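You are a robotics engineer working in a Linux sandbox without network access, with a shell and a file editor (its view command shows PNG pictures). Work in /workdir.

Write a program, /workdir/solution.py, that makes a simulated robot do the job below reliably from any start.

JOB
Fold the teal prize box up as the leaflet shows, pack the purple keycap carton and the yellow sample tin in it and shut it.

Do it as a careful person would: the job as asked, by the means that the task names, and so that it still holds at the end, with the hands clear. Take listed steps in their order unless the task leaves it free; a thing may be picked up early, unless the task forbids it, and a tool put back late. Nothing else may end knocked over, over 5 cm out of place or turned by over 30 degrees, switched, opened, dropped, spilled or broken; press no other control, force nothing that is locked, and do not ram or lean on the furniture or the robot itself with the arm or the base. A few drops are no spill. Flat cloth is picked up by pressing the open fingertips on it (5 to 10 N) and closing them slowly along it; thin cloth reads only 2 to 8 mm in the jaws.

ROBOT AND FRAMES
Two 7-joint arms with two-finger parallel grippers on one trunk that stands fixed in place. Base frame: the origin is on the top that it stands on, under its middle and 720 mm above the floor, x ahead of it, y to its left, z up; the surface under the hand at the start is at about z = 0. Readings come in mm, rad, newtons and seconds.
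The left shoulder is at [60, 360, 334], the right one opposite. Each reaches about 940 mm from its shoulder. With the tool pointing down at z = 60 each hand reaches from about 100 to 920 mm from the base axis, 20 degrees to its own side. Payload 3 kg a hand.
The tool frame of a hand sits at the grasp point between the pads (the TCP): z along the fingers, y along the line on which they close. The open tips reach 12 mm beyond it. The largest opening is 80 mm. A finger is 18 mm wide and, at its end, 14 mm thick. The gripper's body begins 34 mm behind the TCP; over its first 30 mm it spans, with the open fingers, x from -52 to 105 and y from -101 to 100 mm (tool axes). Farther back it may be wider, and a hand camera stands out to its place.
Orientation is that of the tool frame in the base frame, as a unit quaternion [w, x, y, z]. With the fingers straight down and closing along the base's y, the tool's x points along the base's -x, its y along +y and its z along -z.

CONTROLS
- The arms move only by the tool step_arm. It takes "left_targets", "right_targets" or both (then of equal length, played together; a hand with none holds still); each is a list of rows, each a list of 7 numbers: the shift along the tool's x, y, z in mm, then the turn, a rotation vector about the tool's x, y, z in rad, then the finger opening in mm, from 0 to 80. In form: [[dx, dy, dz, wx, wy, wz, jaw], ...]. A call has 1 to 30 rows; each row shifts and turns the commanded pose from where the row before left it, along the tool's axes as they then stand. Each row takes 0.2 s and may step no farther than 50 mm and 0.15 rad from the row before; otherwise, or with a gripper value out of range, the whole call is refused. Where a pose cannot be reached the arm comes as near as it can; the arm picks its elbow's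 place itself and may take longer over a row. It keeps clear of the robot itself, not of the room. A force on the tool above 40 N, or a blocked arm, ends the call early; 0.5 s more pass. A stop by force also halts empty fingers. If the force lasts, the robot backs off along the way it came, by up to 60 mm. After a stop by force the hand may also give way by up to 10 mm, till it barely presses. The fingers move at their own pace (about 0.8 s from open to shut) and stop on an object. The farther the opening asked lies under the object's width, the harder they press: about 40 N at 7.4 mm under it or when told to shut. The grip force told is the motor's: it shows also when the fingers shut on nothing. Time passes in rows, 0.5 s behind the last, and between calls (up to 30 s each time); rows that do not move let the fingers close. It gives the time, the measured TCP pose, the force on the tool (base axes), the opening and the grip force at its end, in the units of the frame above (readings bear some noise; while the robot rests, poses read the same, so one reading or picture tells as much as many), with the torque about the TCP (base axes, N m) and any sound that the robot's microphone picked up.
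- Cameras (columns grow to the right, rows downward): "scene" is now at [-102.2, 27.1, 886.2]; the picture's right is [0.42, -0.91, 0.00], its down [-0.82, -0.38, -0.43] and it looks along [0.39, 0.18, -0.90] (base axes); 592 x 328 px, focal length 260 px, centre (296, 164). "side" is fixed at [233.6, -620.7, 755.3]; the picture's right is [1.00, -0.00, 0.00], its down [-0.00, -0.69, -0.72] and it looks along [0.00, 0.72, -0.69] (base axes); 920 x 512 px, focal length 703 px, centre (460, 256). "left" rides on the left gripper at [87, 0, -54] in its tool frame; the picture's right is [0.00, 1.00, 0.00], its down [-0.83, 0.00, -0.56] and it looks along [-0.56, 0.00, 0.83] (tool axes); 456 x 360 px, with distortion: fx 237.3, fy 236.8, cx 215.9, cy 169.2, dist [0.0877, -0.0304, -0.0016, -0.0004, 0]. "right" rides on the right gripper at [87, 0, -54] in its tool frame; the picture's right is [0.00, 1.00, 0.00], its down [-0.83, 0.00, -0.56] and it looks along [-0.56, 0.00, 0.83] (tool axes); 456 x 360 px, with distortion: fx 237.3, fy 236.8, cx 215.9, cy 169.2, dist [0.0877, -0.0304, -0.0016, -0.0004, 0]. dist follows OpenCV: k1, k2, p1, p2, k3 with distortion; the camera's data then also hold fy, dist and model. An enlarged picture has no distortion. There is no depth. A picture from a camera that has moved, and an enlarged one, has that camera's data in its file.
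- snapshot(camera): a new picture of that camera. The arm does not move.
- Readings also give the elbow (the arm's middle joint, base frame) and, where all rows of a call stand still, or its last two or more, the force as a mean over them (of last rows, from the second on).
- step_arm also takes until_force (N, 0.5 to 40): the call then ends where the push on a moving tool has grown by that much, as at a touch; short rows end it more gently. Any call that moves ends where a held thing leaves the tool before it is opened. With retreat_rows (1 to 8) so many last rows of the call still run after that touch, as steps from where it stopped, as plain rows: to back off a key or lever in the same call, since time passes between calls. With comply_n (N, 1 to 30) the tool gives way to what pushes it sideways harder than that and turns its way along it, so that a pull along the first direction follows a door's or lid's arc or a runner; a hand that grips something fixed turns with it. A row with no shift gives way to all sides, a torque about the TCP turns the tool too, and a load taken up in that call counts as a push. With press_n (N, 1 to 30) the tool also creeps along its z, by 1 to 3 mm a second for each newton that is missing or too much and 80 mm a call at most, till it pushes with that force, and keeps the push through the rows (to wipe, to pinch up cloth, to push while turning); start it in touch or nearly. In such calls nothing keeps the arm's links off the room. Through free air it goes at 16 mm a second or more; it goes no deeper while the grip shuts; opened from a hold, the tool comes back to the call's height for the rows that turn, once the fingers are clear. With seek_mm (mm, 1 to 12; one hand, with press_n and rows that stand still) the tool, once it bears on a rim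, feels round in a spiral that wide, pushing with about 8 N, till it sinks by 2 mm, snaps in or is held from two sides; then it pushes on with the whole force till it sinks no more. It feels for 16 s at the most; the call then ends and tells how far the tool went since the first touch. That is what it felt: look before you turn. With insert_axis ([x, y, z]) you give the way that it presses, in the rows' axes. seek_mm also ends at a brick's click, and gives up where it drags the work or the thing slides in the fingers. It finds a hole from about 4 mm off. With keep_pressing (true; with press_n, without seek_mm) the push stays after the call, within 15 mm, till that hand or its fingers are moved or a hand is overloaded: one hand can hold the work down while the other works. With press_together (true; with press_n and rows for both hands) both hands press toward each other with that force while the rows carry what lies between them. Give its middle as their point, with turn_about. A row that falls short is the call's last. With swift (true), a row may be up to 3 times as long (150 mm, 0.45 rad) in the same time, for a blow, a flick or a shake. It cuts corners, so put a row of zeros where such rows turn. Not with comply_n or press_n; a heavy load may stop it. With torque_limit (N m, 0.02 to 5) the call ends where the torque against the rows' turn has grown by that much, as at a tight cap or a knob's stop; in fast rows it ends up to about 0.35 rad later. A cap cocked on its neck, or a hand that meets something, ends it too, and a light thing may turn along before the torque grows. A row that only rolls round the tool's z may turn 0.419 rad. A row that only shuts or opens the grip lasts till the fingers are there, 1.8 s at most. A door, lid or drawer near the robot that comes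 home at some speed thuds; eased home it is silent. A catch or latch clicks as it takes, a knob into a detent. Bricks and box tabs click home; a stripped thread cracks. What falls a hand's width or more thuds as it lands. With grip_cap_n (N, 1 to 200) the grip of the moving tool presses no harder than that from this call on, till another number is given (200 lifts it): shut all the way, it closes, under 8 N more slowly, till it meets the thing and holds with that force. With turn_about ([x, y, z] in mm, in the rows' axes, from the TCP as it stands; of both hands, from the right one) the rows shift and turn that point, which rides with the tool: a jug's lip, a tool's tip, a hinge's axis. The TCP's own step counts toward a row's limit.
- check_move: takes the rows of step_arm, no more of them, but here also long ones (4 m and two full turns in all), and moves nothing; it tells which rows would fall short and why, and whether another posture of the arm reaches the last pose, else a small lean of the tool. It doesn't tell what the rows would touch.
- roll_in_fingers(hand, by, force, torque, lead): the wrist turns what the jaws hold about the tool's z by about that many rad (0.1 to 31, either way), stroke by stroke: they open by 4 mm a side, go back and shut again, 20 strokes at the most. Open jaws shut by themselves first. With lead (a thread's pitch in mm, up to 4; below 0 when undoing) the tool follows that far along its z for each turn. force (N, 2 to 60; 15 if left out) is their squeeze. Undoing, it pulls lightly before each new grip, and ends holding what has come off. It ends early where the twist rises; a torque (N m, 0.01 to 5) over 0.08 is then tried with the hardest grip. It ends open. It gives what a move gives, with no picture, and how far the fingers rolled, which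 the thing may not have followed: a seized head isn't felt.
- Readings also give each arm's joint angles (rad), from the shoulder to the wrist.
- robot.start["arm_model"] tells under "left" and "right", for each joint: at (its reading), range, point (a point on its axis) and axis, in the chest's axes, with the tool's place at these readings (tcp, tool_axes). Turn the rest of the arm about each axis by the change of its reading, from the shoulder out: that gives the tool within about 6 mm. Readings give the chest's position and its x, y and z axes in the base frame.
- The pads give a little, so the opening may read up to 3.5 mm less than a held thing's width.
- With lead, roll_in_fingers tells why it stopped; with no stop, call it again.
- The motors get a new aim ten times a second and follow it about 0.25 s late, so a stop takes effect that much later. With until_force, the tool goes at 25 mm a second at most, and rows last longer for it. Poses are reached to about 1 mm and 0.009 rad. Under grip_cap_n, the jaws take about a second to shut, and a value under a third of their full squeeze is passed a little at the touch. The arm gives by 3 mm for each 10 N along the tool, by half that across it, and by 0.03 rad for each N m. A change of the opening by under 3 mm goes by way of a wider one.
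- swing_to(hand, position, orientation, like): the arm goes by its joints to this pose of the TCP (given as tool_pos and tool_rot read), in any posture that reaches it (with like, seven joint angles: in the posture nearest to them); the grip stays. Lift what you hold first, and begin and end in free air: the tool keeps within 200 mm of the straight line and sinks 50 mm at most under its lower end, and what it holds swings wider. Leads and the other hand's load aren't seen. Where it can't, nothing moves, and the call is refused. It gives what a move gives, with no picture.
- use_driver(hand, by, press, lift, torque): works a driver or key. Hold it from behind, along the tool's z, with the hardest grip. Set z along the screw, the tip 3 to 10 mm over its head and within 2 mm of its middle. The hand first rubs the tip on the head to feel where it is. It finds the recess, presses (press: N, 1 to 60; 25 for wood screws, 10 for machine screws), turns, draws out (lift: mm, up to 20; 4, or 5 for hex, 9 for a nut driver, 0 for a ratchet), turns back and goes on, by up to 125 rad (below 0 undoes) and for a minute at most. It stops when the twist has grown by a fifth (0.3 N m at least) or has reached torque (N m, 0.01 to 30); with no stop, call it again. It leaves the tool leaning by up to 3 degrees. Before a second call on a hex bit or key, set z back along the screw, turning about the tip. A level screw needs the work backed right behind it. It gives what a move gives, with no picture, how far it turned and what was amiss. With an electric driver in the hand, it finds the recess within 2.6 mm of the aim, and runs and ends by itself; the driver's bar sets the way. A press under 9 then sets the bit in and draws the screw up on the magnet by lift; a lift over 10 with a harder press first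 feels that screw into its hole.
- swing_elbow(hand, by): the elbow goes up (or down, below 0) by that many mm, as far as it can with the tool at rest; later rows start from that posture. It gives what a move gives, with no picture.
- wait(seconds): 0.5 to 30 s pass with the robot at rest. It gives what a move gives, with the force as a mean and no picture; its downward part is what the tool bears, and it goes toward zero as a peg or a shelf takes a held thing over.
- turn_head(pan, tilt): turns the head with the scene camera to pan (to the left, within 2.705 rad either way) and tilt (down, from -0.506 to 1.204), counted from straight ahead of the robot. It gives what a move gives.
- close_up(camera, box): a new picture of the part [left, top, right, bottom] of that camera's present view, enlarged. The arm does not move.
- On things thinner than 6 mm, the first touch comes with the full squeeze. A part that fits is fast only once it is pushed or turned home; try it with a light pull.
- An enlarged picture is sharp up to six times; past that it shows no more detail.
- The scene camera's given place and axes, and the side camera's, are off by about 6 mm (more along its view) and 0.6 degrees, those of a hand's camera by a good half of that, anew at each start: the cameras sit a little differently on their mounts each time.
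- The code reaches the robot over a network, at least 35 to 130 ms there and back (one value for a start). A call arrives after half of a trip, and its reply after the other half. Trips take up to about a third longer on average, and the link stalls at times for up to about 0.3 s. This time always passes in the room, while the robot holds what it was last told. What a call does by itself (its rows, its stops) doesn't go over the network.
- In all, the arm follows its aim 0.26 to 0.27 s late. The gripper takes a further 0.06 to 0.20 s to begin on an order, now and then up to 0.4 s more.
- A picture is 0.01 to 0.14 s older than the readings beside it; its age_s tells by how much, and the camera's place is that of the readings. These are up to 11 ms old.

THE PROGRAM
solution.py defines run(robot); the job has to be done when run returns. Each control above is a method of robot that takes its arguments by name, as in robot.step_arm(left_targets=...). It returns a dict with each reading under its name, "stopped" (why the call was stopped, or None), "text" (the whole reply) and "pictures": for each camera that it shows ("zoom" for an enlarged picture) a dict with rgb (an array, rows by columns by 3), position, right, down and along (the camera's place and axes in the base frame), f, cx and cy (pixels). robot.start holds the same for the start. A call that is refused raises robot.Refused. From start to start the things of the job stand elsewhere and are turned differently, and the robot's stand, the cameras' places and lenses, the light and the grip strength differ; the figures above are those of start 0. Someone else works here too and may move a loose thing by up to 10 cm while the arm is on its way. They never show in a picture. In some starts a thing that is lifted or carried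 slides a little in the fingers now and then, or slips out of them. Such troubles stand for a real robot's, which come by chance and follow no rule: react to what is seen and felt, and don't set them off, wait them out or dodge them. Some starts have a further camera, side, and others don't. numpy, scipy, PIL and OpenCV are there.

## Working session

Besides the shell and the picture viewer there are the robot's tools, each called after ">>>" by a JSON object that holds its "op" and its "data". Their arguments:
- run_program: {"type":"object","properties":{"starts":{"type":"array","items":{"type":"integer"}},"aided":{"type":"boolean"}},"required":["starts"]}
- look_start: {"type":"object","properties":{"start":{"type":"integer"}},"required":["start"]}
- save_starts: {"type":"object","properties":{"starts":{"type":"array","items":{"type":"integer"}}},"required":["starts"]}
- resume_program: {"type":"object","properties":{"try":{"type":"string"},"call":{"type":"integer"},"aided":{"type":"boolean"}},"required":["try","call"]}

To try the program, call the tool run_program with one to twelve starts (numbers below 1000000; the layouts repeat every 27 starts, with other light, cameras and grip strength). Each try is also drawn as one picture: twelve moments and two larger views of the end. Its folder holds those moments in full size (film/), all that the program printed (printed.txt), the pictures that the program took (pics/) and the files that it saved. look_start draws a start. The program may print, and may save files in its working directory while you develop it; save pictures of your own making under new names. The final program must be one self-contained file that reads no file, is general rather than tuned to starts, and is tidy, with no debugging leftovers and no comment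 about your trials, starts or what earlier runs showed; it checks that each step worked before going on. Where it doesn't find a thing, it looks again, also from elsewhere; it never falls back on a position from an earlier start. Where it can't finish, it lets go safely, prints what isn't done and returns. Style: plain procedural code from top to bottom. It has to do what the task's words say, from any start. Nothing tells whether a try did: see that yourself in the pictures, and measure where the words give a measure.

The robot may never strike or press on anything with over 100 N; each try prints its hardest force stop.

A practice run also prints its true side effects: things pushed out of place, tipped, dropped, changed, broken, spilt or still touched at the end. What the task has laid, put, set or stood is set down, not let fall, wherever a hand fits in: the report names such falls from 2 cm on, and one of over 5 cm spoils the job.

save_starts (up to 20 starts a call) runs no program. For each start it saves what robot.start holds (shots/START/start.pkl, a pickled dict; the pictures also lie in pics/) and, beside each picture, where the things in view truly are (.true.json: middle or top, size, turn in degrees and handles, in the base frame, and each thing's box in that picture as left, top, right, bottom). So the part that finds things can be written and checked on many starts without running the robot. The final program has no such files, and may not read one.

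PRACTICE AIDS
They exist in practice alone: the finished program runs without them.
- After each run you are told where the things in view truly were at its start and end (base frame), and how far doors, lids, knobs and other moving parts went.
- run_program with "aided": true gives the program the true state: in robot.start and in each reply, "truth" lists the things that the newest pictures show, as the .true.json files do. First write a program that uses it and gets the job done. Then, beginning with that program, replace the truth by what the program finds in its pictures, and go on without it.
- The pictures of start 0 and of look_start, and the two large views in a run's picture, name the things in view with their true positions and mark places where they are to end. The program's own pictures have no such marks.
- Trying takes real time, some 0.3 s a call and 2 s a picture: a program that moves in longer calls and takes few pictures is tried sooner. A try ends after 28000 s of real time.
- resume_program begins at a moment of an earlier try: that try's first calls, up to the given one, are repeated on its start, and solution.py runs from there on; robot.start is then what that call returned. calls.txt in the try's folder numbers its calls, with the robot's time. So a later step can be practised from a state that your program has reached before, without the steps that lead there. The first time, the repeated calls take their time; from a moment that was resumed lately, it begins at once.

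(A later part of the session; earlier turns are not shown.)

```bash
cd /workdir && wc src/* && ls && cat fk.sh && cat mk.sh && ls runs | tail -8
```

```text
   132    981   5970 src/a_kin.py
    70    487   3443 src/b_box.py
   120    570   4697 src/c_move.py
   224   1615  12548 src/d2_see.py
   221   1353  10656 src/d3_room.py
   235   1582  12671 src/d_plan.py
    58    461   3907 src/dbg.py
   343   2595  17974 src/e_steps.py
   386   2058  16081 src/f_do.py
   171   1020   8338 src/g_run.py
    23    287   1662 src/truth_room.py
    85    367   3904 src/x_common.py
    29    109   1102 src/x_exp.py
    36    185   1738 src/x_roll.py
  2133  13670 104691 total
__pycache__
arm.py
d.sh
exp.py
fake.py
feas.py
feas1.py
fk.sh
geo.py
k2.py
kin.py
l.sh
last.sh
lg.sh
lib0.py
maps.py
mk.sh
mont.py
ov.py
pics
pr.py
pr2.py
prim.py
runs
s.sh
shots
solution.py
src
start0
t.py
tmp
vis.py
xl.sh
xr.sh
#!/bin/sh
export OMP_NUM_THREADS=1 OPENBLAS_NUM_THREADS=1
echo "$@" | tr ' ' '\n' | xargs -P2 -n1 python3 /workdir/fake.py 2>&1
#!/bin/sh
cd /workdir/src; cat a_kin.py b_box.py c_move.py d_plan.py d2_see.py d3_room.py e_steps.py f_do.py g_run.py dbg.py $1 > ../solution.py; python3 -m py_compile ../solution.py
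070_start0
071_start0
072_start0
073_start0
074_start0
074_start23
074_start5
074_start9
```

```bash
cd /workdir && cat src/d_plan.py
```

```text
# ---------------------------------------------------------------- planning

CELL = 10.
CORNER = np.array([-400., -900., 0.])
SHAPE = (135, 181, 75)
CELLS = CORNER + CELL * np.stack(np.meshgrid(*map(np.arange, SHAPE[:2]), 0, indexing='ij'), -1)[:, :, 0]
GRID = [np.arange(40., 561, 20), np.arange(-440., 501, 20), np.radians(np.arange(-180., 180, 10))]
POSES = np.stack(np.meshgrid(*GRID, indexing='ij'), -1)
HOVER = 105.
TWISTS = np.array([0., 0.35, -0.35, 0.7, -0.7, 0.87, -0.87, 1.05, -1.05])
ROOMY = 22.
HOME = np.array([-1.15, -0.3, 0., 2.2, 0., 1.25, -0.5])


def lookup(field, points):
    index = (points - CORNER)[..., :field.ndim] / CELL
    return ndimage.map_coordinates(field, np.moveaxis(index, -1, 0), order=1, mode='nearest')


def least_over_grid(field, points):
    """For each pose of the grid, the least value of a map under these points of the box."""
    fine = ndimage.zoom(field, [(2 * n - 1) / n for n in field.shape], order=1)
    rows, columns = (np.round((GRID[i] - CORNER[i]) * 2 / CELL).astype(int) for i in (0, 1))
    least = np.empty(POSES.shape[:3])
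    for i, yaw in enumerate(GRID[2]):
        shift = np.round(placed([0, 0, yaw], points) * 2 / CELL).astype(int)
        least[..., i] = fine[np.clip(rows[:, None, None] + shift[:, 0], 0, fine.shape[0] - 1),
                             np.clip(columns[:, None] + shift[:, 1], 0, fine.shape[1] - 1)].min(-1)
    return least


def map_room(heights, table):
    """Turn a map of the things' heights and of the table top into distances, with the robot's stand added."""
    z = CELL * np.arange(SHAPE[2])
    x, y = CELLS[..., 0, None], CELLS[..., 1, None]
    pole = np.hypot(x + 0.2 * np.maximum(z - 130, 0), y) < np.where(z <= 130, 44, 28)
    feet = np.hypot(x - np.clip(x, -20, 60), np.abs(y) - 360)
    shoulders = np.sqrt((x - SHOULDER[0]) ** 2 + (np.abs(y) + SHOULDER[1]) ** 2 + (z - SHOULDER[2]) ** 2) < 100
    solid = ((z < heights[..., None]) & (heights[..., None] > 0)) | pole | shoulders | (feet < np.where(z < 180, 105, 78)) & (z < 280)
    state['space'] = (CELL * ndimage.distance_transform_edt(~solid) - CELL / 2).astype('f4')
    state['stand'] = signed_distance(((np.hypot(x, y) < 50) | (feet < 103))[..., 0])
    state['ground'] = signed_distance(heights > 0)
    state['table'] = -signed_distance(table)


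def signed_distance(inside):
    return CELL * np.where(inside, 0.5 - ndimage.distance_transform_edt(inside), ndimage.distance_transform_edt(~inside) - 0.5)


def ball_gap(a, b, ra=WIDE, rb=WIDE):
    """Smallest gap between two sets of balls."""
    square = (a * a).sum(-1)[..., :, None] + (b * b).sum(-1)[..., None, :] - 2 * a @ b.swapaxes(-1, -2)
    return (np.sqrt(np.maximum(square, 0)) - ra[:, None] - rb).min((-1, -2))


def freedom(hand, q, by_joints=False):
    """The room that an arm has toward its joints' ends, singular postures, the things around and itself, and its balls."""
    balls, jacobian = chain(hand, q)[2:]
    room = slack(q)
    if not by_joints:
        strain = np.trace(np.linalg.inv(jacobian @ jacobian.swapaxes(-1, -2) + 1e-6 * np.eye(6)), axis1=-1, axis2=-2)
        room = np.minimum(room, 350 * (strain ** -0.5 - 0.025))
    around = (lookup(state['space'], balls[..., FIRST_FREE:, :]) - RADII[FIRST_FREE:]).min(-1)
    above = (balls[..., FIRST_FREE:FIRST_WRIST + 6, 2] - RADII[FIRST_FREE:FIRST_WRIST + 6]).min(-1) - 55
    own = ball_gap(balls[..., :FIRST_FREE, :], balls[..., FIRST_WRIST:, :], RADII[:FIRST_FREE], RADII[FIRST_WRIST:]) - 28
    return np.min([room, around, above, own], 0), balls


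def body_gap(p, R, points, jaw=None):
    """Gap between the gripper's body and points or the table, in the same axes. With jaw, the fingers count for points that stand up."""
    local = (points - p) @ R
    outside = np.maximum(BODY[:, 0] - local[:, None], local[:, None] - BODY[:, 1]).max(-1).min()
    if jaw is not None:
        beside = np.abs(local[points[:, 2] > 12] - [0, 0, -11]) - [PAD[0] + 3, jaw / 2 + PAD[1] + 3, 23]
        outside = min(outside, beside.max(-1).min(initial=99))
    return min(outside, p[2] + np.minimum(BODY[:, 0] * R[2], BODY[:, 1] * R[2]).sum(-1).min())


def ways(hand, options, poses, keep):
    """For each box pose, the best few postures in which an arm can go through the key poses of one of the options."""
    if not options:
        return {}
    p = placed(poses, np.array([[key[0] for key in option['keys']] for option in options]))
    R = pose_axes(poses)[:, None, None] @ np.array([[key[1] for key in option['keys']] for option in options])
    hand_balls = p[..., None, :] + (BALLS[6][:, :3] - LINKS[6]) @ R.swapaxes(-1, -2)
    near = (lookup(state['space'], hand_balls) - BALLS[6][:, 3]).min((-1, -2))
    on_table = lookup(state['table'], placed(poses, np.array([option['spot'] for option in options])))
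    which, choice = np.nonzero((near > 0) & (on_table > 25))
    q = posture(hand, p[which, choice][:, None], R[which, choice][:, None], TWISTS[:, None])
    fair = (slack(q).min(-1) > 8) & (np.abs(np.diff(q[..., [4, 5, 6]], axis=-2)).max((-1, -2), initial=0) < 1.2)
    pair, twist = np.nonzero(fair & (np.cumsum(fair, 1) <= (9 if len(poses) == 1 else 3)))
    q, which, choice = q[pair, twist], which[pair], choice[pair]
    p, R, room = p[which, choice], R[which, choice], np.full(len(q), 99.)
    for k in range(1, q.shape[1] if len(poses) == 1 and len(q) else 0):
        q[:, k], turn = q[:, k - 1], Rotation.from_matrix(R[:, k] @ R[:, k - 1].swapaxes(1, 2)).as_rotvec()
        for part in (0.25, 0.5, 0.75, 1):
            goal = p[:, k - 1] + part * (p[:, k] - p[:, k - 1])
            q[:, k] = follow(hand, q[:, k], goal, Rotation.from_rotvec(part * turn).as_matrix() @ R[:, k - 1])
            room = np.minimum(room, freedom(hand, q[:, k])[0])
    at_keys, balls = freedom(hand, q)
    room = np.minimum(room, at_keys.min(-1))
    for refused in state['refused'][hand]:
        room[np.abs(q[:, 0] - refused).max(-1) < 0.15] = 0
    liking = np.array([option.get('cost', 0.) for option in options])[choice] + 3 * np.abs(TWISTS[twist])
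    liking += 25 * (np.clip(q[:, 0, 0] - 1.55, 0, None) + np.clip(-0.6 - q[:, 0, 1], 0, None))
    order = np.lexsort((liking - np.minimum(room, ROOMY), which))
    best = {}
    for i in order[room[order] > 0]:
        if len(best.setdefault(which[i], [])) < keep:
            best[which[i]].append(i)
    return {n: {'room': room[i], 'cost': liking[i], 'q': q[i], 'balls': balls[i], 'choice': choice[i]} for n, i in best.items()}


def assignments(step, poses):
    """For each box pose, the best way to share a step between the arms: a score and each role's hand, option and posture."""
    results = [(-99., None)] * len(poses)
    keep = 80 if len(poses) == 1 else 16
    for worker in step.get('hands', HANDS):
        working = ways(worker, step['worker'], poses, keep // 2)
        open_poses = sorted(working)
        if not open_poses:
            continue
        if 'holder' not in step:
            for n, work in working.items():
                room = np.minimum(work['room'], ball_gap(work['balls'], chain(OTHER[worker], HOME)[2]).min(-1))
                score = np.where(room > 7, np.minimum(room, ROOMY) - 0.5 * work['cost'], -99)
                w = score.argmax()
                if score[w] > results[n][0]:
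                    results[n] = score[w], {'worker': dict(step['worker'][work['choice'][w]], hand=worker, q=work['q'][w])}
            continue
        holding = ways(OTHER[worker], step['holder'], poses[open_poses], keep)
        for i, held in holding.items():
            n = open_poses[i]
            work = working[n]
            a, b = held['balls'][:, None], work['balls'][None]
            gaps = np.minimum(ball_gap(a[:, :, -1:], b).min(-1), ball_gap(a[:, :, 0], b[:, :, 0]))
            room = np.minimum(np.minimum(held['room'][:, None], work['room']), gaps)
            score = np.where(room > 7, np.minimum(room, ROOMY) - 0.5 * (held['cost'][:, None] + work['cost']), -99)
            h, w = np.unravel_index(score.argmax(), score.shape)
            if score[h, w] > results[n][0]:
                results[n] = score[h, w], {
                    'holder': dict(step['holder'][held['choice'][h]], hand=OTHER[worker], q=held['q'][h]),
                    'worker': dict(step['worker'][work['choice'][w]], hand=worker, q=work['q'][w])}
    return results


def joints(hand):
    return reading(hand, 'joint angles')


def find_route(hand, start, goal, other):
    """Postures that take an arm from start to goal, clear of the things, the box and the other arm's posture; or None.

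    Routes grow from both ends toward random postures until two of them meet.
    """
    case = hand, start, goal, other  #D
    other = chain(OTHER[hand], other)[2]
    if ball_gap(chain(hand, goal)[2], other) < 2:
        return None
    box = rim_points(state['bends'])
    box = np.vstack([placed(state['pose'], box[box[:, 2] > 70][::2]), -999 * UP])
    random, ends = state['random'], np.array([start, goal])

    def room_of(q):
        room, balls = freedom(hand, q, by_joints=True)
        return np.min([room, ball_gap(balls, other), (balls[..., 2] - RADII).min(-1) - 62,
                       ball_gap(balls, box, RADII, np.full(len(box), 8.))], 0)

    def advance(a, b):
        q = np.linspace(a, b, int(np.abs(b - a).max() / 0.09) + 6, axis=1)
        wanted = np.minimum((room_of(ends) - 3 + 60 * np.abs(q[..., None, :] - ends).max(-1)).min(-1), 25) - attempt / 3
        count = np.cumprod(room_of(q) > wanted, 1).sum(1)
        return q[np.arange(len(q)), np.maximum(count - 2, 0) + (count == q.shape[1])], count == q.shape[1]

    def apart(a, b):
        return np.linalg.norm((a - b) * [1.5, 1.5, 1, 1, 0.5, 0.5, 0.3], axis=-1)

    trees, targets = ([[start]], [[goal]]), ends.mean(0)[None]
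    for attempt in range(36):
        met = np.ones(len(targets), bool)
        for tree in trees:
            tips = np.array([route[-1] for route in tree])
            nearest = apart(targets[:, None], tips).argmin(1)
            reached, arrived = advance(tips[nearest], targets)
            tree += [tree[i] + [q] for i, q in zip(nearest, reached)]
            met &= arrived
        routes = [np.array(trees[0][i] + trees[1][i][-2::-1]) for i in np.nonzero(met)[0] - len(targets)]
        if routes:
            route = min(routes, key=lambda route: apart(route[1:], route[:-1]).sum())
            kept = [0]
            while kept[-1] < len(route) - 1:
                ahead = route[kept[-1] + 1:]
                kept.append(kept[-1] + 1 + np.nonzero(advance(np.tile(route[kept[-1]], (len(ahead), 1)), ahead)[1])[0].max(initial=0))
            return route[kept]
        p, R = chain(hand, ends)[:2]
        lifted = follow(hand, np.tile(ends, (6, 1, 1)), p + random.uniform([-30, -30, 0], [30, 30, 150], (6, 2, 3)), R)
        mixed = random.dirichlet([1, 1, 0.2 + attempt / 10], 24) @ np.vstack([lifted[0], HOME])
        grown = np.array([tree[i][-1] for tree in trees for i in random.integers(len(tree), size=8)])
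        targets = np.vstack([*lifted, *state['passed'][hand][-6:], mixed + random.normal(0, 0.1 * min(attempt, 6), (24, 7)),
                             grown + random.normal(0, 0.15, (16, 7))])
        targets = np.clip(targets, LOW + 0.1, HIGH - 0.1)
    trace_route(case)  #D
    return None


def travel(goals):
    """Take the arms by their joints to these postures, one after the other; if need be, one first makes way for the other."""
    for attempt in range(4):
        now = {hand: joints(hand) for hand in HANDS}
        moves = [(hand, q) for hand, q in goals.items() if np.abs(q - now[hand]).max() > 0.02][::(-1) ** attempt]
        orders = [moves, moves[::-1]][:len(moves) or 1] + [
            [(hand, HOME), (OTHER[hand], goals.get(OTHER[hand], now[OTHER[hand]])), (hand, goals.get(hand, now[hand]))]
            for hand in HANDS]
        for order in orders:
            postures, routes = dict(now), []
            for hand, q in order:
                route = find_route(hand, postures[hand], q, postures[OTHER[hand]])
                if route is None:
                    break
                postures[hand] = q
                routes.append((hand, route))
            else:
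                break
        else:
            break
        if all(swing(hand, q) for hand, route in routes for q0, q1 in zip(route, route[1:]) if np.abs(q1 - q0).max() > 0.02
               for q in np.linspace(q0, q1, int(np.abs(q1 - q0).max() / 1.4) + 2)[1:]):
            return
    raise Trouble('the arms have no free way')


def park():
    travel({hand: HOME for hand in sorted(HANDS, key=lambda hand: np.abs(joints(hand) - HOME)[:2].sum())})
```

```bash
cd /workdir && cat src/e_steps.py
```

```text
# ---------------------------------------------------------------- what each step asks of the two hands

U, V = np.eye(3)[:2]
HOLD_JAW = 76.
LEAN = 20.
LID_JAW = 56.
ROLL_JAW = 58.
SLIP = 4.
GRIP_HEIGHT = 6.
HOLDS = [(lean, shift, skew) for lean in (0, 10, -10, 20, -20, 30, -30, -38, -45) for shift in (0, 14, -14, 26, -26)
         for skew in (0, 13, -13, 26, -26)]


def hovering(p, R, height=None):
    return np.append(p[:2], max(height or HOVER, p[2] + 45)), R


def about(name, point, angle):
    """A point turned about a wall's crease, the way that the wall folds."""
    part = PANELS[name]
    return part['hinge'] + turned(part['axis'], angle) @ (point - part['hinge'])


def holder_options(spots, away, bends, facings, leans=(0, 15, 28, 42), jaw=HOLD_JAW):
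    """Ways to press the card onto the table with open fingertips, leaning away from the other hand.

    Once the back wall is creased, the lid stands in the air: the fingers rock it down, and the tray rises meanwhile.
    """
    options = []
    for spot in spots:
        raised = bends.get('back wall', 0.) * (spot[1] > 77)
        F, t = panel_frames(bends)['lid' if raised else 'floor']
        walls = (rim_points(bends) - t) @ F
        for facing in facings:
            for lean in leans:
                R = tool(facing, away * lean)
                p = tip_at(spot + 3 * UP, R, jaw)
                if abs(R[2, 1]) < 0.01 and body_gap(p, R, walls, jaw) > 2:
                    contact = spot + 3 * UP + (p - tip_at(spot + 3 * UP, R, jaw, V)) * [0, 1, 0]
                    arc = [p + about('back wall', contact, angle) - contact for angle in np.arange(raised + 10, 5, -5)] if raised > 12 else []
                    options.append({'keys': [hovering((arc + [p])[0], R, hover_over(bends)), (p, R)], 'spot': spot, 'arc': arc,
                                    'jaw': jaw, 'cost': lean / 6})
    return options


def hover_over(bends):
    return max(HOVER, rim_points(bends)[:, 2].max() + 35)


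def against(part, angle, R, lap):
    """Tool position that puts the closed fingertips behind a panel that stands at this angle, lap below its edge."""
    out = part['out']
    lean = np.degrees(np.arcsin(-R[:, 2] @ out))
    ray, back = (turned(part['axis'], angle) @ d for d in (out, -UP))
    edge = part['hinge'] + part['reach'] * ray + 1.5 * back
    corner = edge + lap * (R[:, 2] if angle < 90 - lean else -ray)
    half = PAD[::-1] @ np.abs(part['axis'] @ R[:, :2])
    corner = corner + back * max(0, 2 * half * np.sin(np.radians(angle + lean - 180)))
    return corner - TIP * R[:, 2] + half * np.cross(part['axis'], R[:, 2])


def flat_step(name, peak, bends):
    """Lift a flat panel by its edge and push it over."""
    part = PANELS[name]
    out, side = part['out'], part['axis']
    middle = part['hinge'] * [1, 1, 0] + (16 * V if 'wing' in name else 0)
    part = dict(part, hinge=middle + 1.5 * UP)
    depth = middle @ out - (PANELS[part['parent']]['outline'] @ out).min()
    spots = [middle - out * d for d in (depth - 13, depth - 36, depth - 60)]
    workers = []
    for facing in (out, -out):
        upright, leaning = tool(facing), tool(facing, out * LEAN)
        p = tip_at(middle + out * (part['reach'] + 6), upright, toward=-out)
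        keys = [hovering(p, upright, hover_over(bends)), (p, upright), (against(part, 50, upright, 0) - 5 * out, upright), (against(part, 25, leaning, 10), leaning),
                (against(part, peak, leaning, 15), leaning)]
        workers.append({'keys': keys, 'spot': middle - 70 * out, 'name': name, 'out': out, 'part': part, 'peak': peak})
    return {'holder': holder_options(spots, -out, bends, (out, -out)), 'worker': workers}


def far_holders(bends, toward):
    """Ways to hold the sheet by its lid end (toward 1) or its front end (toward -1)."""
    options = []
    for v in ((150, 200, 250) if toward > 0 else (-150, -172)):
        options += holder_options([v * V], toward * V, bends, (V, -V), (0, 15, 30))
        for sign in (1, -1):
            for u in (0, 55) if toward > 0 else ():
                options += holder_options([max(v, 185) * V + sign * u * U], sign * U, bends, (U, -U), (0, 25))
    return options


def on_ear(name, angle, facing, side=83.):
    """Tool pose that has an ear between the fingers when it stands at this angle."""
    ear = PANELS[name]
    wall = PANELS[ear['parent']]
    F, t = panel_frames({ear['parent']: side, name: angle})[name]
    x, z = facing * ear['out'], -wall['out']
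    return F @ (131 * wall['out'] + 114 * ear['out'] + 1.5 * UP) + t, F @ np.column_stack([x, np.cross(z, x), z])


def ear_step(name, bends):
    workers = []
    for facing in (1, -1):
        keys = [on_ear(name, angle, facing) for angle in (0, 45, 90, 148, 90)]
        workers.append({'keys': [hovering(*keys[0]), *keys, hovering(*keys[-1])], 'spot': np.zeros(3), 'name': name,
                        'facing': facing, 'jaw': 44})
    return {'holder': far_holders(bends, -PANELS[name]['out'][1]), 'worker': workers}


def tipped(name, p, R, angle):
    """A tool pose that rides with the tray as it tips onto a wall."""
    return about(name, p, -angle), turned(PANELS[name]['axis'], -angle) @ R


def tip_step(name, peak, grips, bends):
    """One hand holds the tray by a side and tips it over the crease of its front or back wall, which the table then bends.

    The front wall is too short for that, so the other hand holds it down.
    """
    out, walls = PANELS[name]['out'], rim_points(bends)
    swept = np.array([about(name, point, -angle) for point in walls for angle in (5, peak / 2, peak)])
    step = {'worker': [], 'raised': np.vstack([swept[::4], rim_points({name: 15})])}
    for cost, (v, lean) in enumerate(grips):
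        for sign in (1, -1):
            for facing in (V, -V):
                p, R = np.array([sign * 89.5, v, 47.]), tool(facing, -lean * out)
                keys = [tipped(name, p, R, angle) for angle in np.linspace(0, peak, 4)]
                if body_gap(p, R, walls) > 2 and body_gap(*keys[-1], PANELS[name]['rim']) > 12:
                    step['worker'].append({'keys': [hovering(p, R), *keys], 'spot': 130 * out, 'jaw': 44, 'name': name, 'peak': peak, 'cost': cost})
    if name == 'front wall':
        step['holder'] = [option for option in holder_options([-118 * V], -V, bends, (V, -V), (18, 24, 32, 42), 10)
                          if body_gap(*option['keys'][1], swept) > 0]
    return step


def behind_inner_wall(front, inner):
    """Where a fingertip's corner pushes on the inner wall when the front wall and the inner wall stand at these angles to the table."""
    F, t = panel_frames({'front wall': front, 'wall top': 0.7 * (inner - front), 'inner wall': 0.3 * (inner - front)})['inner wall']
    along = np.interp(inner, [80, 100, 120, 165], [48.7, 33.7, 33.7, 52])
    return F @ [0, -136.3 - along, 0] + t - np.interp(inner, [80, 100], [15, 0]) * UP


def pusher(corner):
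    """Tool position that puts the outer corner of the open hand's leading finger at a point."""
    return corner + TIP * UP - (PAD[1] + ROLL_JAW / 2) * V


def roll_step(bends):
    """One hand holds a side upright by pinching it, while the other rolls the front wall up and the inner wall over the ears."""
    front, bend = bends['front wall'] - 6, bends.get('wall top', 0) + bends.get('inner wall', 0)
    way = [(angle, angle + bend + min(angle - front, 28) / 2) for angle in np.arange(front, 90, 3.5)]
    way += [(90, inner) for inner in np.arange(way[-1][1] + 3, 183, 3)]
    way = [pusher(behind_inner_wall(front, min(inner, 180))) for front, inner in way]
    way = [way[0] - 12 * V + 8 * UP * (front + bend > 120), *way]
    workers, holders = [], []
    for facing in (1, -1):
        for sign in (1, -1):
            R = tool(facing * U)
            keys = [(p + sign * 60 * U, R) for p in (way[0], way[len(way) // 2], way[-1], np.array([0, -73, 22]))]
            workers.append({'keys': [hovering(*keys[0], hover_over(bends) - 20), *keys, hovering(*keys[-1])],
                            'spot': sign * 45 * U - 55 * V, 'jaw': ROLL_JAW, 'shift': sign * 60 * U, 'way': way})
            for lean in (0, 15, 30):
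                p, R = np.array([sign * 89.5, 54, 45.]), tool(facing * V, lean * V)
                holders.append({'keys': [hovering(p, R), (p, R)], 'spot': np.zeros(3), 'pinch': True, 'jaw': 44, 'press': 20, 'cost': lean / 6})
    return {'holder': holders, 'worker': workers}


def on_prize(bottom, facing, lean, shift, skew):
    """Tool pose on a prize whose length lies along v, gripped this far from its middle toward the camera."""
    R = turned(UP, skew) @ tool(facing * V, facing * lean * V)
    return tip_at(bottom + facing * shift * V + GRIP_HEIGHT * UP, R), R


def best_pick(name, holds, least):
    """The best way for a hand to take a prize with one of these holds, if it scores enough."""
    pose = state['prizes'][name]
    tops = np.vstack([CELLS[cells_within(other, PRIZES[each]['size'])] + 24 * UP for each, other in state['prizes'].items()])
    options = []
    for lean, shift, skew in holds:
        for facing in (1, -1):
            p, R = on_prize(7 * UP, facing, lean, shift, skew)
            if body_gap(placed(pose, p), pose_axes(pose) @ R, tops) > 8:
                options.append({'keys': [(p + 62 * UP, R), (p, R)], 'spot': np.zeros(3), 'hold': (lean, shift, skew),
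                                'jaw': 80 if skew else 70, 'cost': abs(lean) / 2.5 + abs(shift) / 6 + abs(skew) / 2})
    update_map(with_prizes=False)
    score, plan = assignments({'worker': options}, pose[None])[0]
    update_map()
    return plan['worker'] if score > least else None


def box_places(name, hold):
    walls = rim_points(state['bends'])
    poses = [on_prize(np.array([PRIZES[name]['across'], 0, 3.]), facing, *hold) for facing in (1, -1)]
    return [{'keys': [(p + 105 * UP, R), (p, R)], 'spot': np.zeros(3)} for p, R in poses
            if not hold[2] and min(body_gap(p + lift * UP, R, walls) for lift in (10, 25, 40)) > 0]


def table_places(name, hold):
    spots = POSES[::2, ::2, ::4].reshape(-1, 3) - state['pose'] * UP
    flat = spots * [1, 1, 0]
    room = np.min([lookup(state['ground'], flat), lookup(state['table'], flat), lookup(state['space'], flat + 150 * UP) - 90,
                   lookup(signed_distance(cells_under_box()), flat) - 15], 0)
    spots[:, :2] = ((flat - state['pose'] * [1, 1, 0]) @ pose_axes(state['pose']))[:, :2]
    cost = np.linalg.norm((flat - state['prizes'][name])[:, :2], axis=1) / 60 + np.clip(90 - room, 0, None)
    p, R = on_prize(np.zeros(3), 1, *hold)
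    return [{'keys': [(placed(spots[i], p + 105 * UP), pose_axes(spots[i]) @ R), (placed(spots[i], p), pose_axes(spots[i]) @ R)],
             'spot': np.zeros(3), 'cost': cost[i] - cost.min()} for i in np.argsort(cost)[:150]]


def put_step(name):
    """Putting a prize into the box. If no grip that suits the box gets at it, it is first put on a free spot of the table."""
    pick = state['held'] or best_pick(name, [hold for hold in HOLDS if box_places(name, hold)], 5) or best_pick(name, HOLDS, -50)
    if not pick:
        raise Trouble('no hand can get at the %s' % name)
    return {'worker': box_places(name, pick['hold']) or table_places(name, pick['hold']), 'hands': (pick['hand'],), 'pick': pick}


def on_lid(back, lid, R, lap):
    """Tool position that puts the closed fingertips behind the lid, lap from its front edge, at these folding angles."""
    part = PANELS['lid']
    return against(dict(part, hinge=about('back wall', part['hinge'], back)), back + lid, R, lap)


def astride_lid(lid, R):
    """Tool position with one open finger behind the back wall and the other on the lid, which stands at this angle."""
    across = np.cross(R[:, 2], U) * np.sign(np.cross(R[:, 2], U)[2])
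    middle = (78 + SLIP) * V + LID_JAW / 2 * across * V
    edges = middle + np.outer([LID_JAW / 2, LID_JAW / 2 + PAD[1]], across)
    heights = 54.6 + (76.5 - edges[:, 1]) / np.tan(np.radians(lid)) + 1.5 / np.sin(np.radians(lid))
    return middle + UP * (heights - edges[:, 2]).max() - TIP * R[:, 2]


def on_flap(lid, flap, R, down):
    """Tool position that puts the fingertips' upper edge on the outside of the flap, this far down from its crease."""
    F, t = panel_frames({'back wall': 90, 'lid': lid, 'lid flap': flap})['lid flap']
    return F @ [0, 272.7 + down, 0] + t - TIP * R[:, 2] + PAD[0] * R[:, 0] + SLIP * V


def lid_step(bends):
    """One hand holds the front wall down and then steers the flap, while the other pushes the lid over."""
    workers, holders = [], []
    for facing in (U, -U):
        R = tool(facing, 36 * V)
        keys = [(on_lid(back, lid, R, 10), R) for back, lid in ((bends['back wall'], 0), (89, 25))]
        workers.append({'keys': [hovering(keys[0][0] + 25 * V, R, hover_over(bends)), *keys, (astride_lid(92, R), R)],
                        'spot': np.zeros(3)})
    R = tool(-V, -36 * V)
    for u in (0, 22, -22):
        p = tip_at(np.array([u, -66, 55.]), R, 56, V)
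        holders.append({'keys': [hovering(p, R), (p, R), (on_flap(60, 55, R, 28) + u * U, R)], 'spot': np.zeros(3), 'arc': [],
                        'jaw': 56, 'press': 14, 'cost': abs(u) / 10})
    return {'holder': holders, 'worker': workers}


# ---------------------------------------------------------------- where the box can go

def pose_distance(a, b):
    return np.sqrt(((a - b)[..., :2] ** 2).sum(-1) + (200 * wrapped((a - b)[..., 2])) ** 2)


def box_room(least, bends):
    """Gap between the box and the things around, the robot's stand and the table's edge."""
    rim = rim_points(bends)
    return np.min([least(state['ground'], rim), least(state['table'], PANELS['floor']['outline'] * 0.6 + 25 * V),
                   least(state['stand'], np.vstack([rim[rim[:, 2] > 4][::2], np.zeros(3)]))], 0)


def room_at(poses, bends):
    return box_room(lambda field, points: lookup(field, placed(poses, points)).min(-1), bends)


def grips(bends, tilts=(0, 24, -24)):
    """Ways to pinch a panel that stands up, as a handle to slide the box by."""
    walls = rim_points(bends)
    options = []
    for name, shifts in (('left side', (0, 40, -40)), ('right side', (0, 40, -40)), ('left lid wing', (15,)),
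                         ('right lid wing', (15,)), ('lid flap', (0, 45, -45)), ('front wall', (0, 50, -50))):
        if not 60 < bends.get(name, 0) < 125 or name == 'front wall' and not is_done('inner wall'):
            continue
        part, (F, t) = PANELS[name], panel_frames({name: max(bends[name], 90)})[name]
        lean = -part['out'] * max(bends[name] - 90, 0)
        for shift in shifts:
            point = part['hinge'] + part['out'] * (part['reach'] - 9) + shift * np.abs(part['axis'])
            p = F @ point + t + (3.4 * V if name == 'front wall' else 0)
            for facing, tilt in [(sign * part['axis'], tilt) for sign in (1, -1) for tilt in tilts]:
                R = tool(facing, lean) @ turned(V, tilt)
                if body_gap(p, R, walls) > 2:
                    options.append({'keys': [hovering(p, R), (p, R)], 'spot': np.zeros(3), 'name': name,
                                    'cost': abs(shift) / 20 + abs(tilt) / 4 + 4 * ('lid' in name)})
    return options or pressing_grips()


def is_flat():
    return 'name' not in grips(state['bends'])[0]


def pressing_grips():
    """Ways to drag the flat sheet by pressing on one of its small panels, which turn best under the fingers."""
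    options = []
    for u, v, jaw, cost in ((99, 203, 76, 0), (116, 102, 26, 8), (116, -102, 26, 8), (116, 0, 76, 20)):
        for spot in (np.array([u, v, 3.]), np.array([-u, v, 3.])):
            for facing, lean in ((U, 0), (-U, 0), (U, 20), (-U, 20), (U, -25), (-U, -25)):
                R = tool(facing, facing * lean)
                p = tip_at(spot, R, jaw)
                options.append({'keys': [hovering(p, R), (p, R)], 'spot': spot, 'jaw': jaw, 'cost': cost + abs(lean) / 8})
    return options


def pose_graph(bends):
    """Effort of sliding the box from its pose to each pose of the grid, the way back from each, and the room there."""
    room = box_room(least_over_grid, bends)
    reach = (np.hypot(CELLS[..., 0] - SHOULDER[0], np.abs(CELLS[..., 1]) + SHOULDER[1]) - 200) / 5
    handles = [np.minimum(least_over_grid(state['space'][..., 9] - 36, p + BALLS[6][2:9, :3] * [1, 1, 0] @ R.T),
                          least_over_grid(reach, p[None])) for p, R in (option['keys'][1] for option in grips(bends, (0,)))]
    price = 1 + np.clip(20 - room, 0, None) ** 2 / 40 + 3 * np.clip(4 - room, 0, None) + np.clip(12 - np.max(handles, 0), 0, None)
    index = np.arange(room.size).reshape(room.shape)
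    least = min(room_at(state['pose'], bends), 0) - 15
    links = []
    for shift in np.argwhere(np.ones((3, 3, 3)))[14:] - 1:
        target = np.roll(index, -shift, (0, 1, 2))
        inside = (np.abs(POSES.reshape(-1, 3)[target] - POSES)[..., :2].max(-1) < 30) & (np.minimum(room, room.flat[target]) > least)
        length = np.linalg.norm(shift * [20, 20, 35])
        links.append((length * (price + price.flat[target])[inside] / 2, index[inside], target[inside]))
    apart = pose_distance(POSES, state['pose'])
    near = apart < 42
    links.append((apart[near] * price[near] + 1e-3, np.full(near.sum(), room.size), index[near]))
    weight, a, b = map(np.concatenate, zip(*links))
    graph = sparse.csr_matrix((weight, (a, b)), shape=(room.size + 1,) * 2)
    effort, before = csgraph.dijkstra(graph, directed=False, indices=room.size, return_predecessors=True)
    return effort[:-1], before[:-1], room.ravel()


def way_to(goal, before):
    """A smoothed row of poses from the box's pose to a pose of the grid."""
    way = []
    while goal < len(before):
        way.insert(0, POSES.reshape(-1, 3)[goal])
        goal = before[goal]
    way = np.array([state['pose'], *way])
    way[:, 2] = np.unwrap(way[:, 2])
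    way[1:-1] = (way[:-2] + 2 * way[1:-1] + way[2:]) / 4
    return way
```

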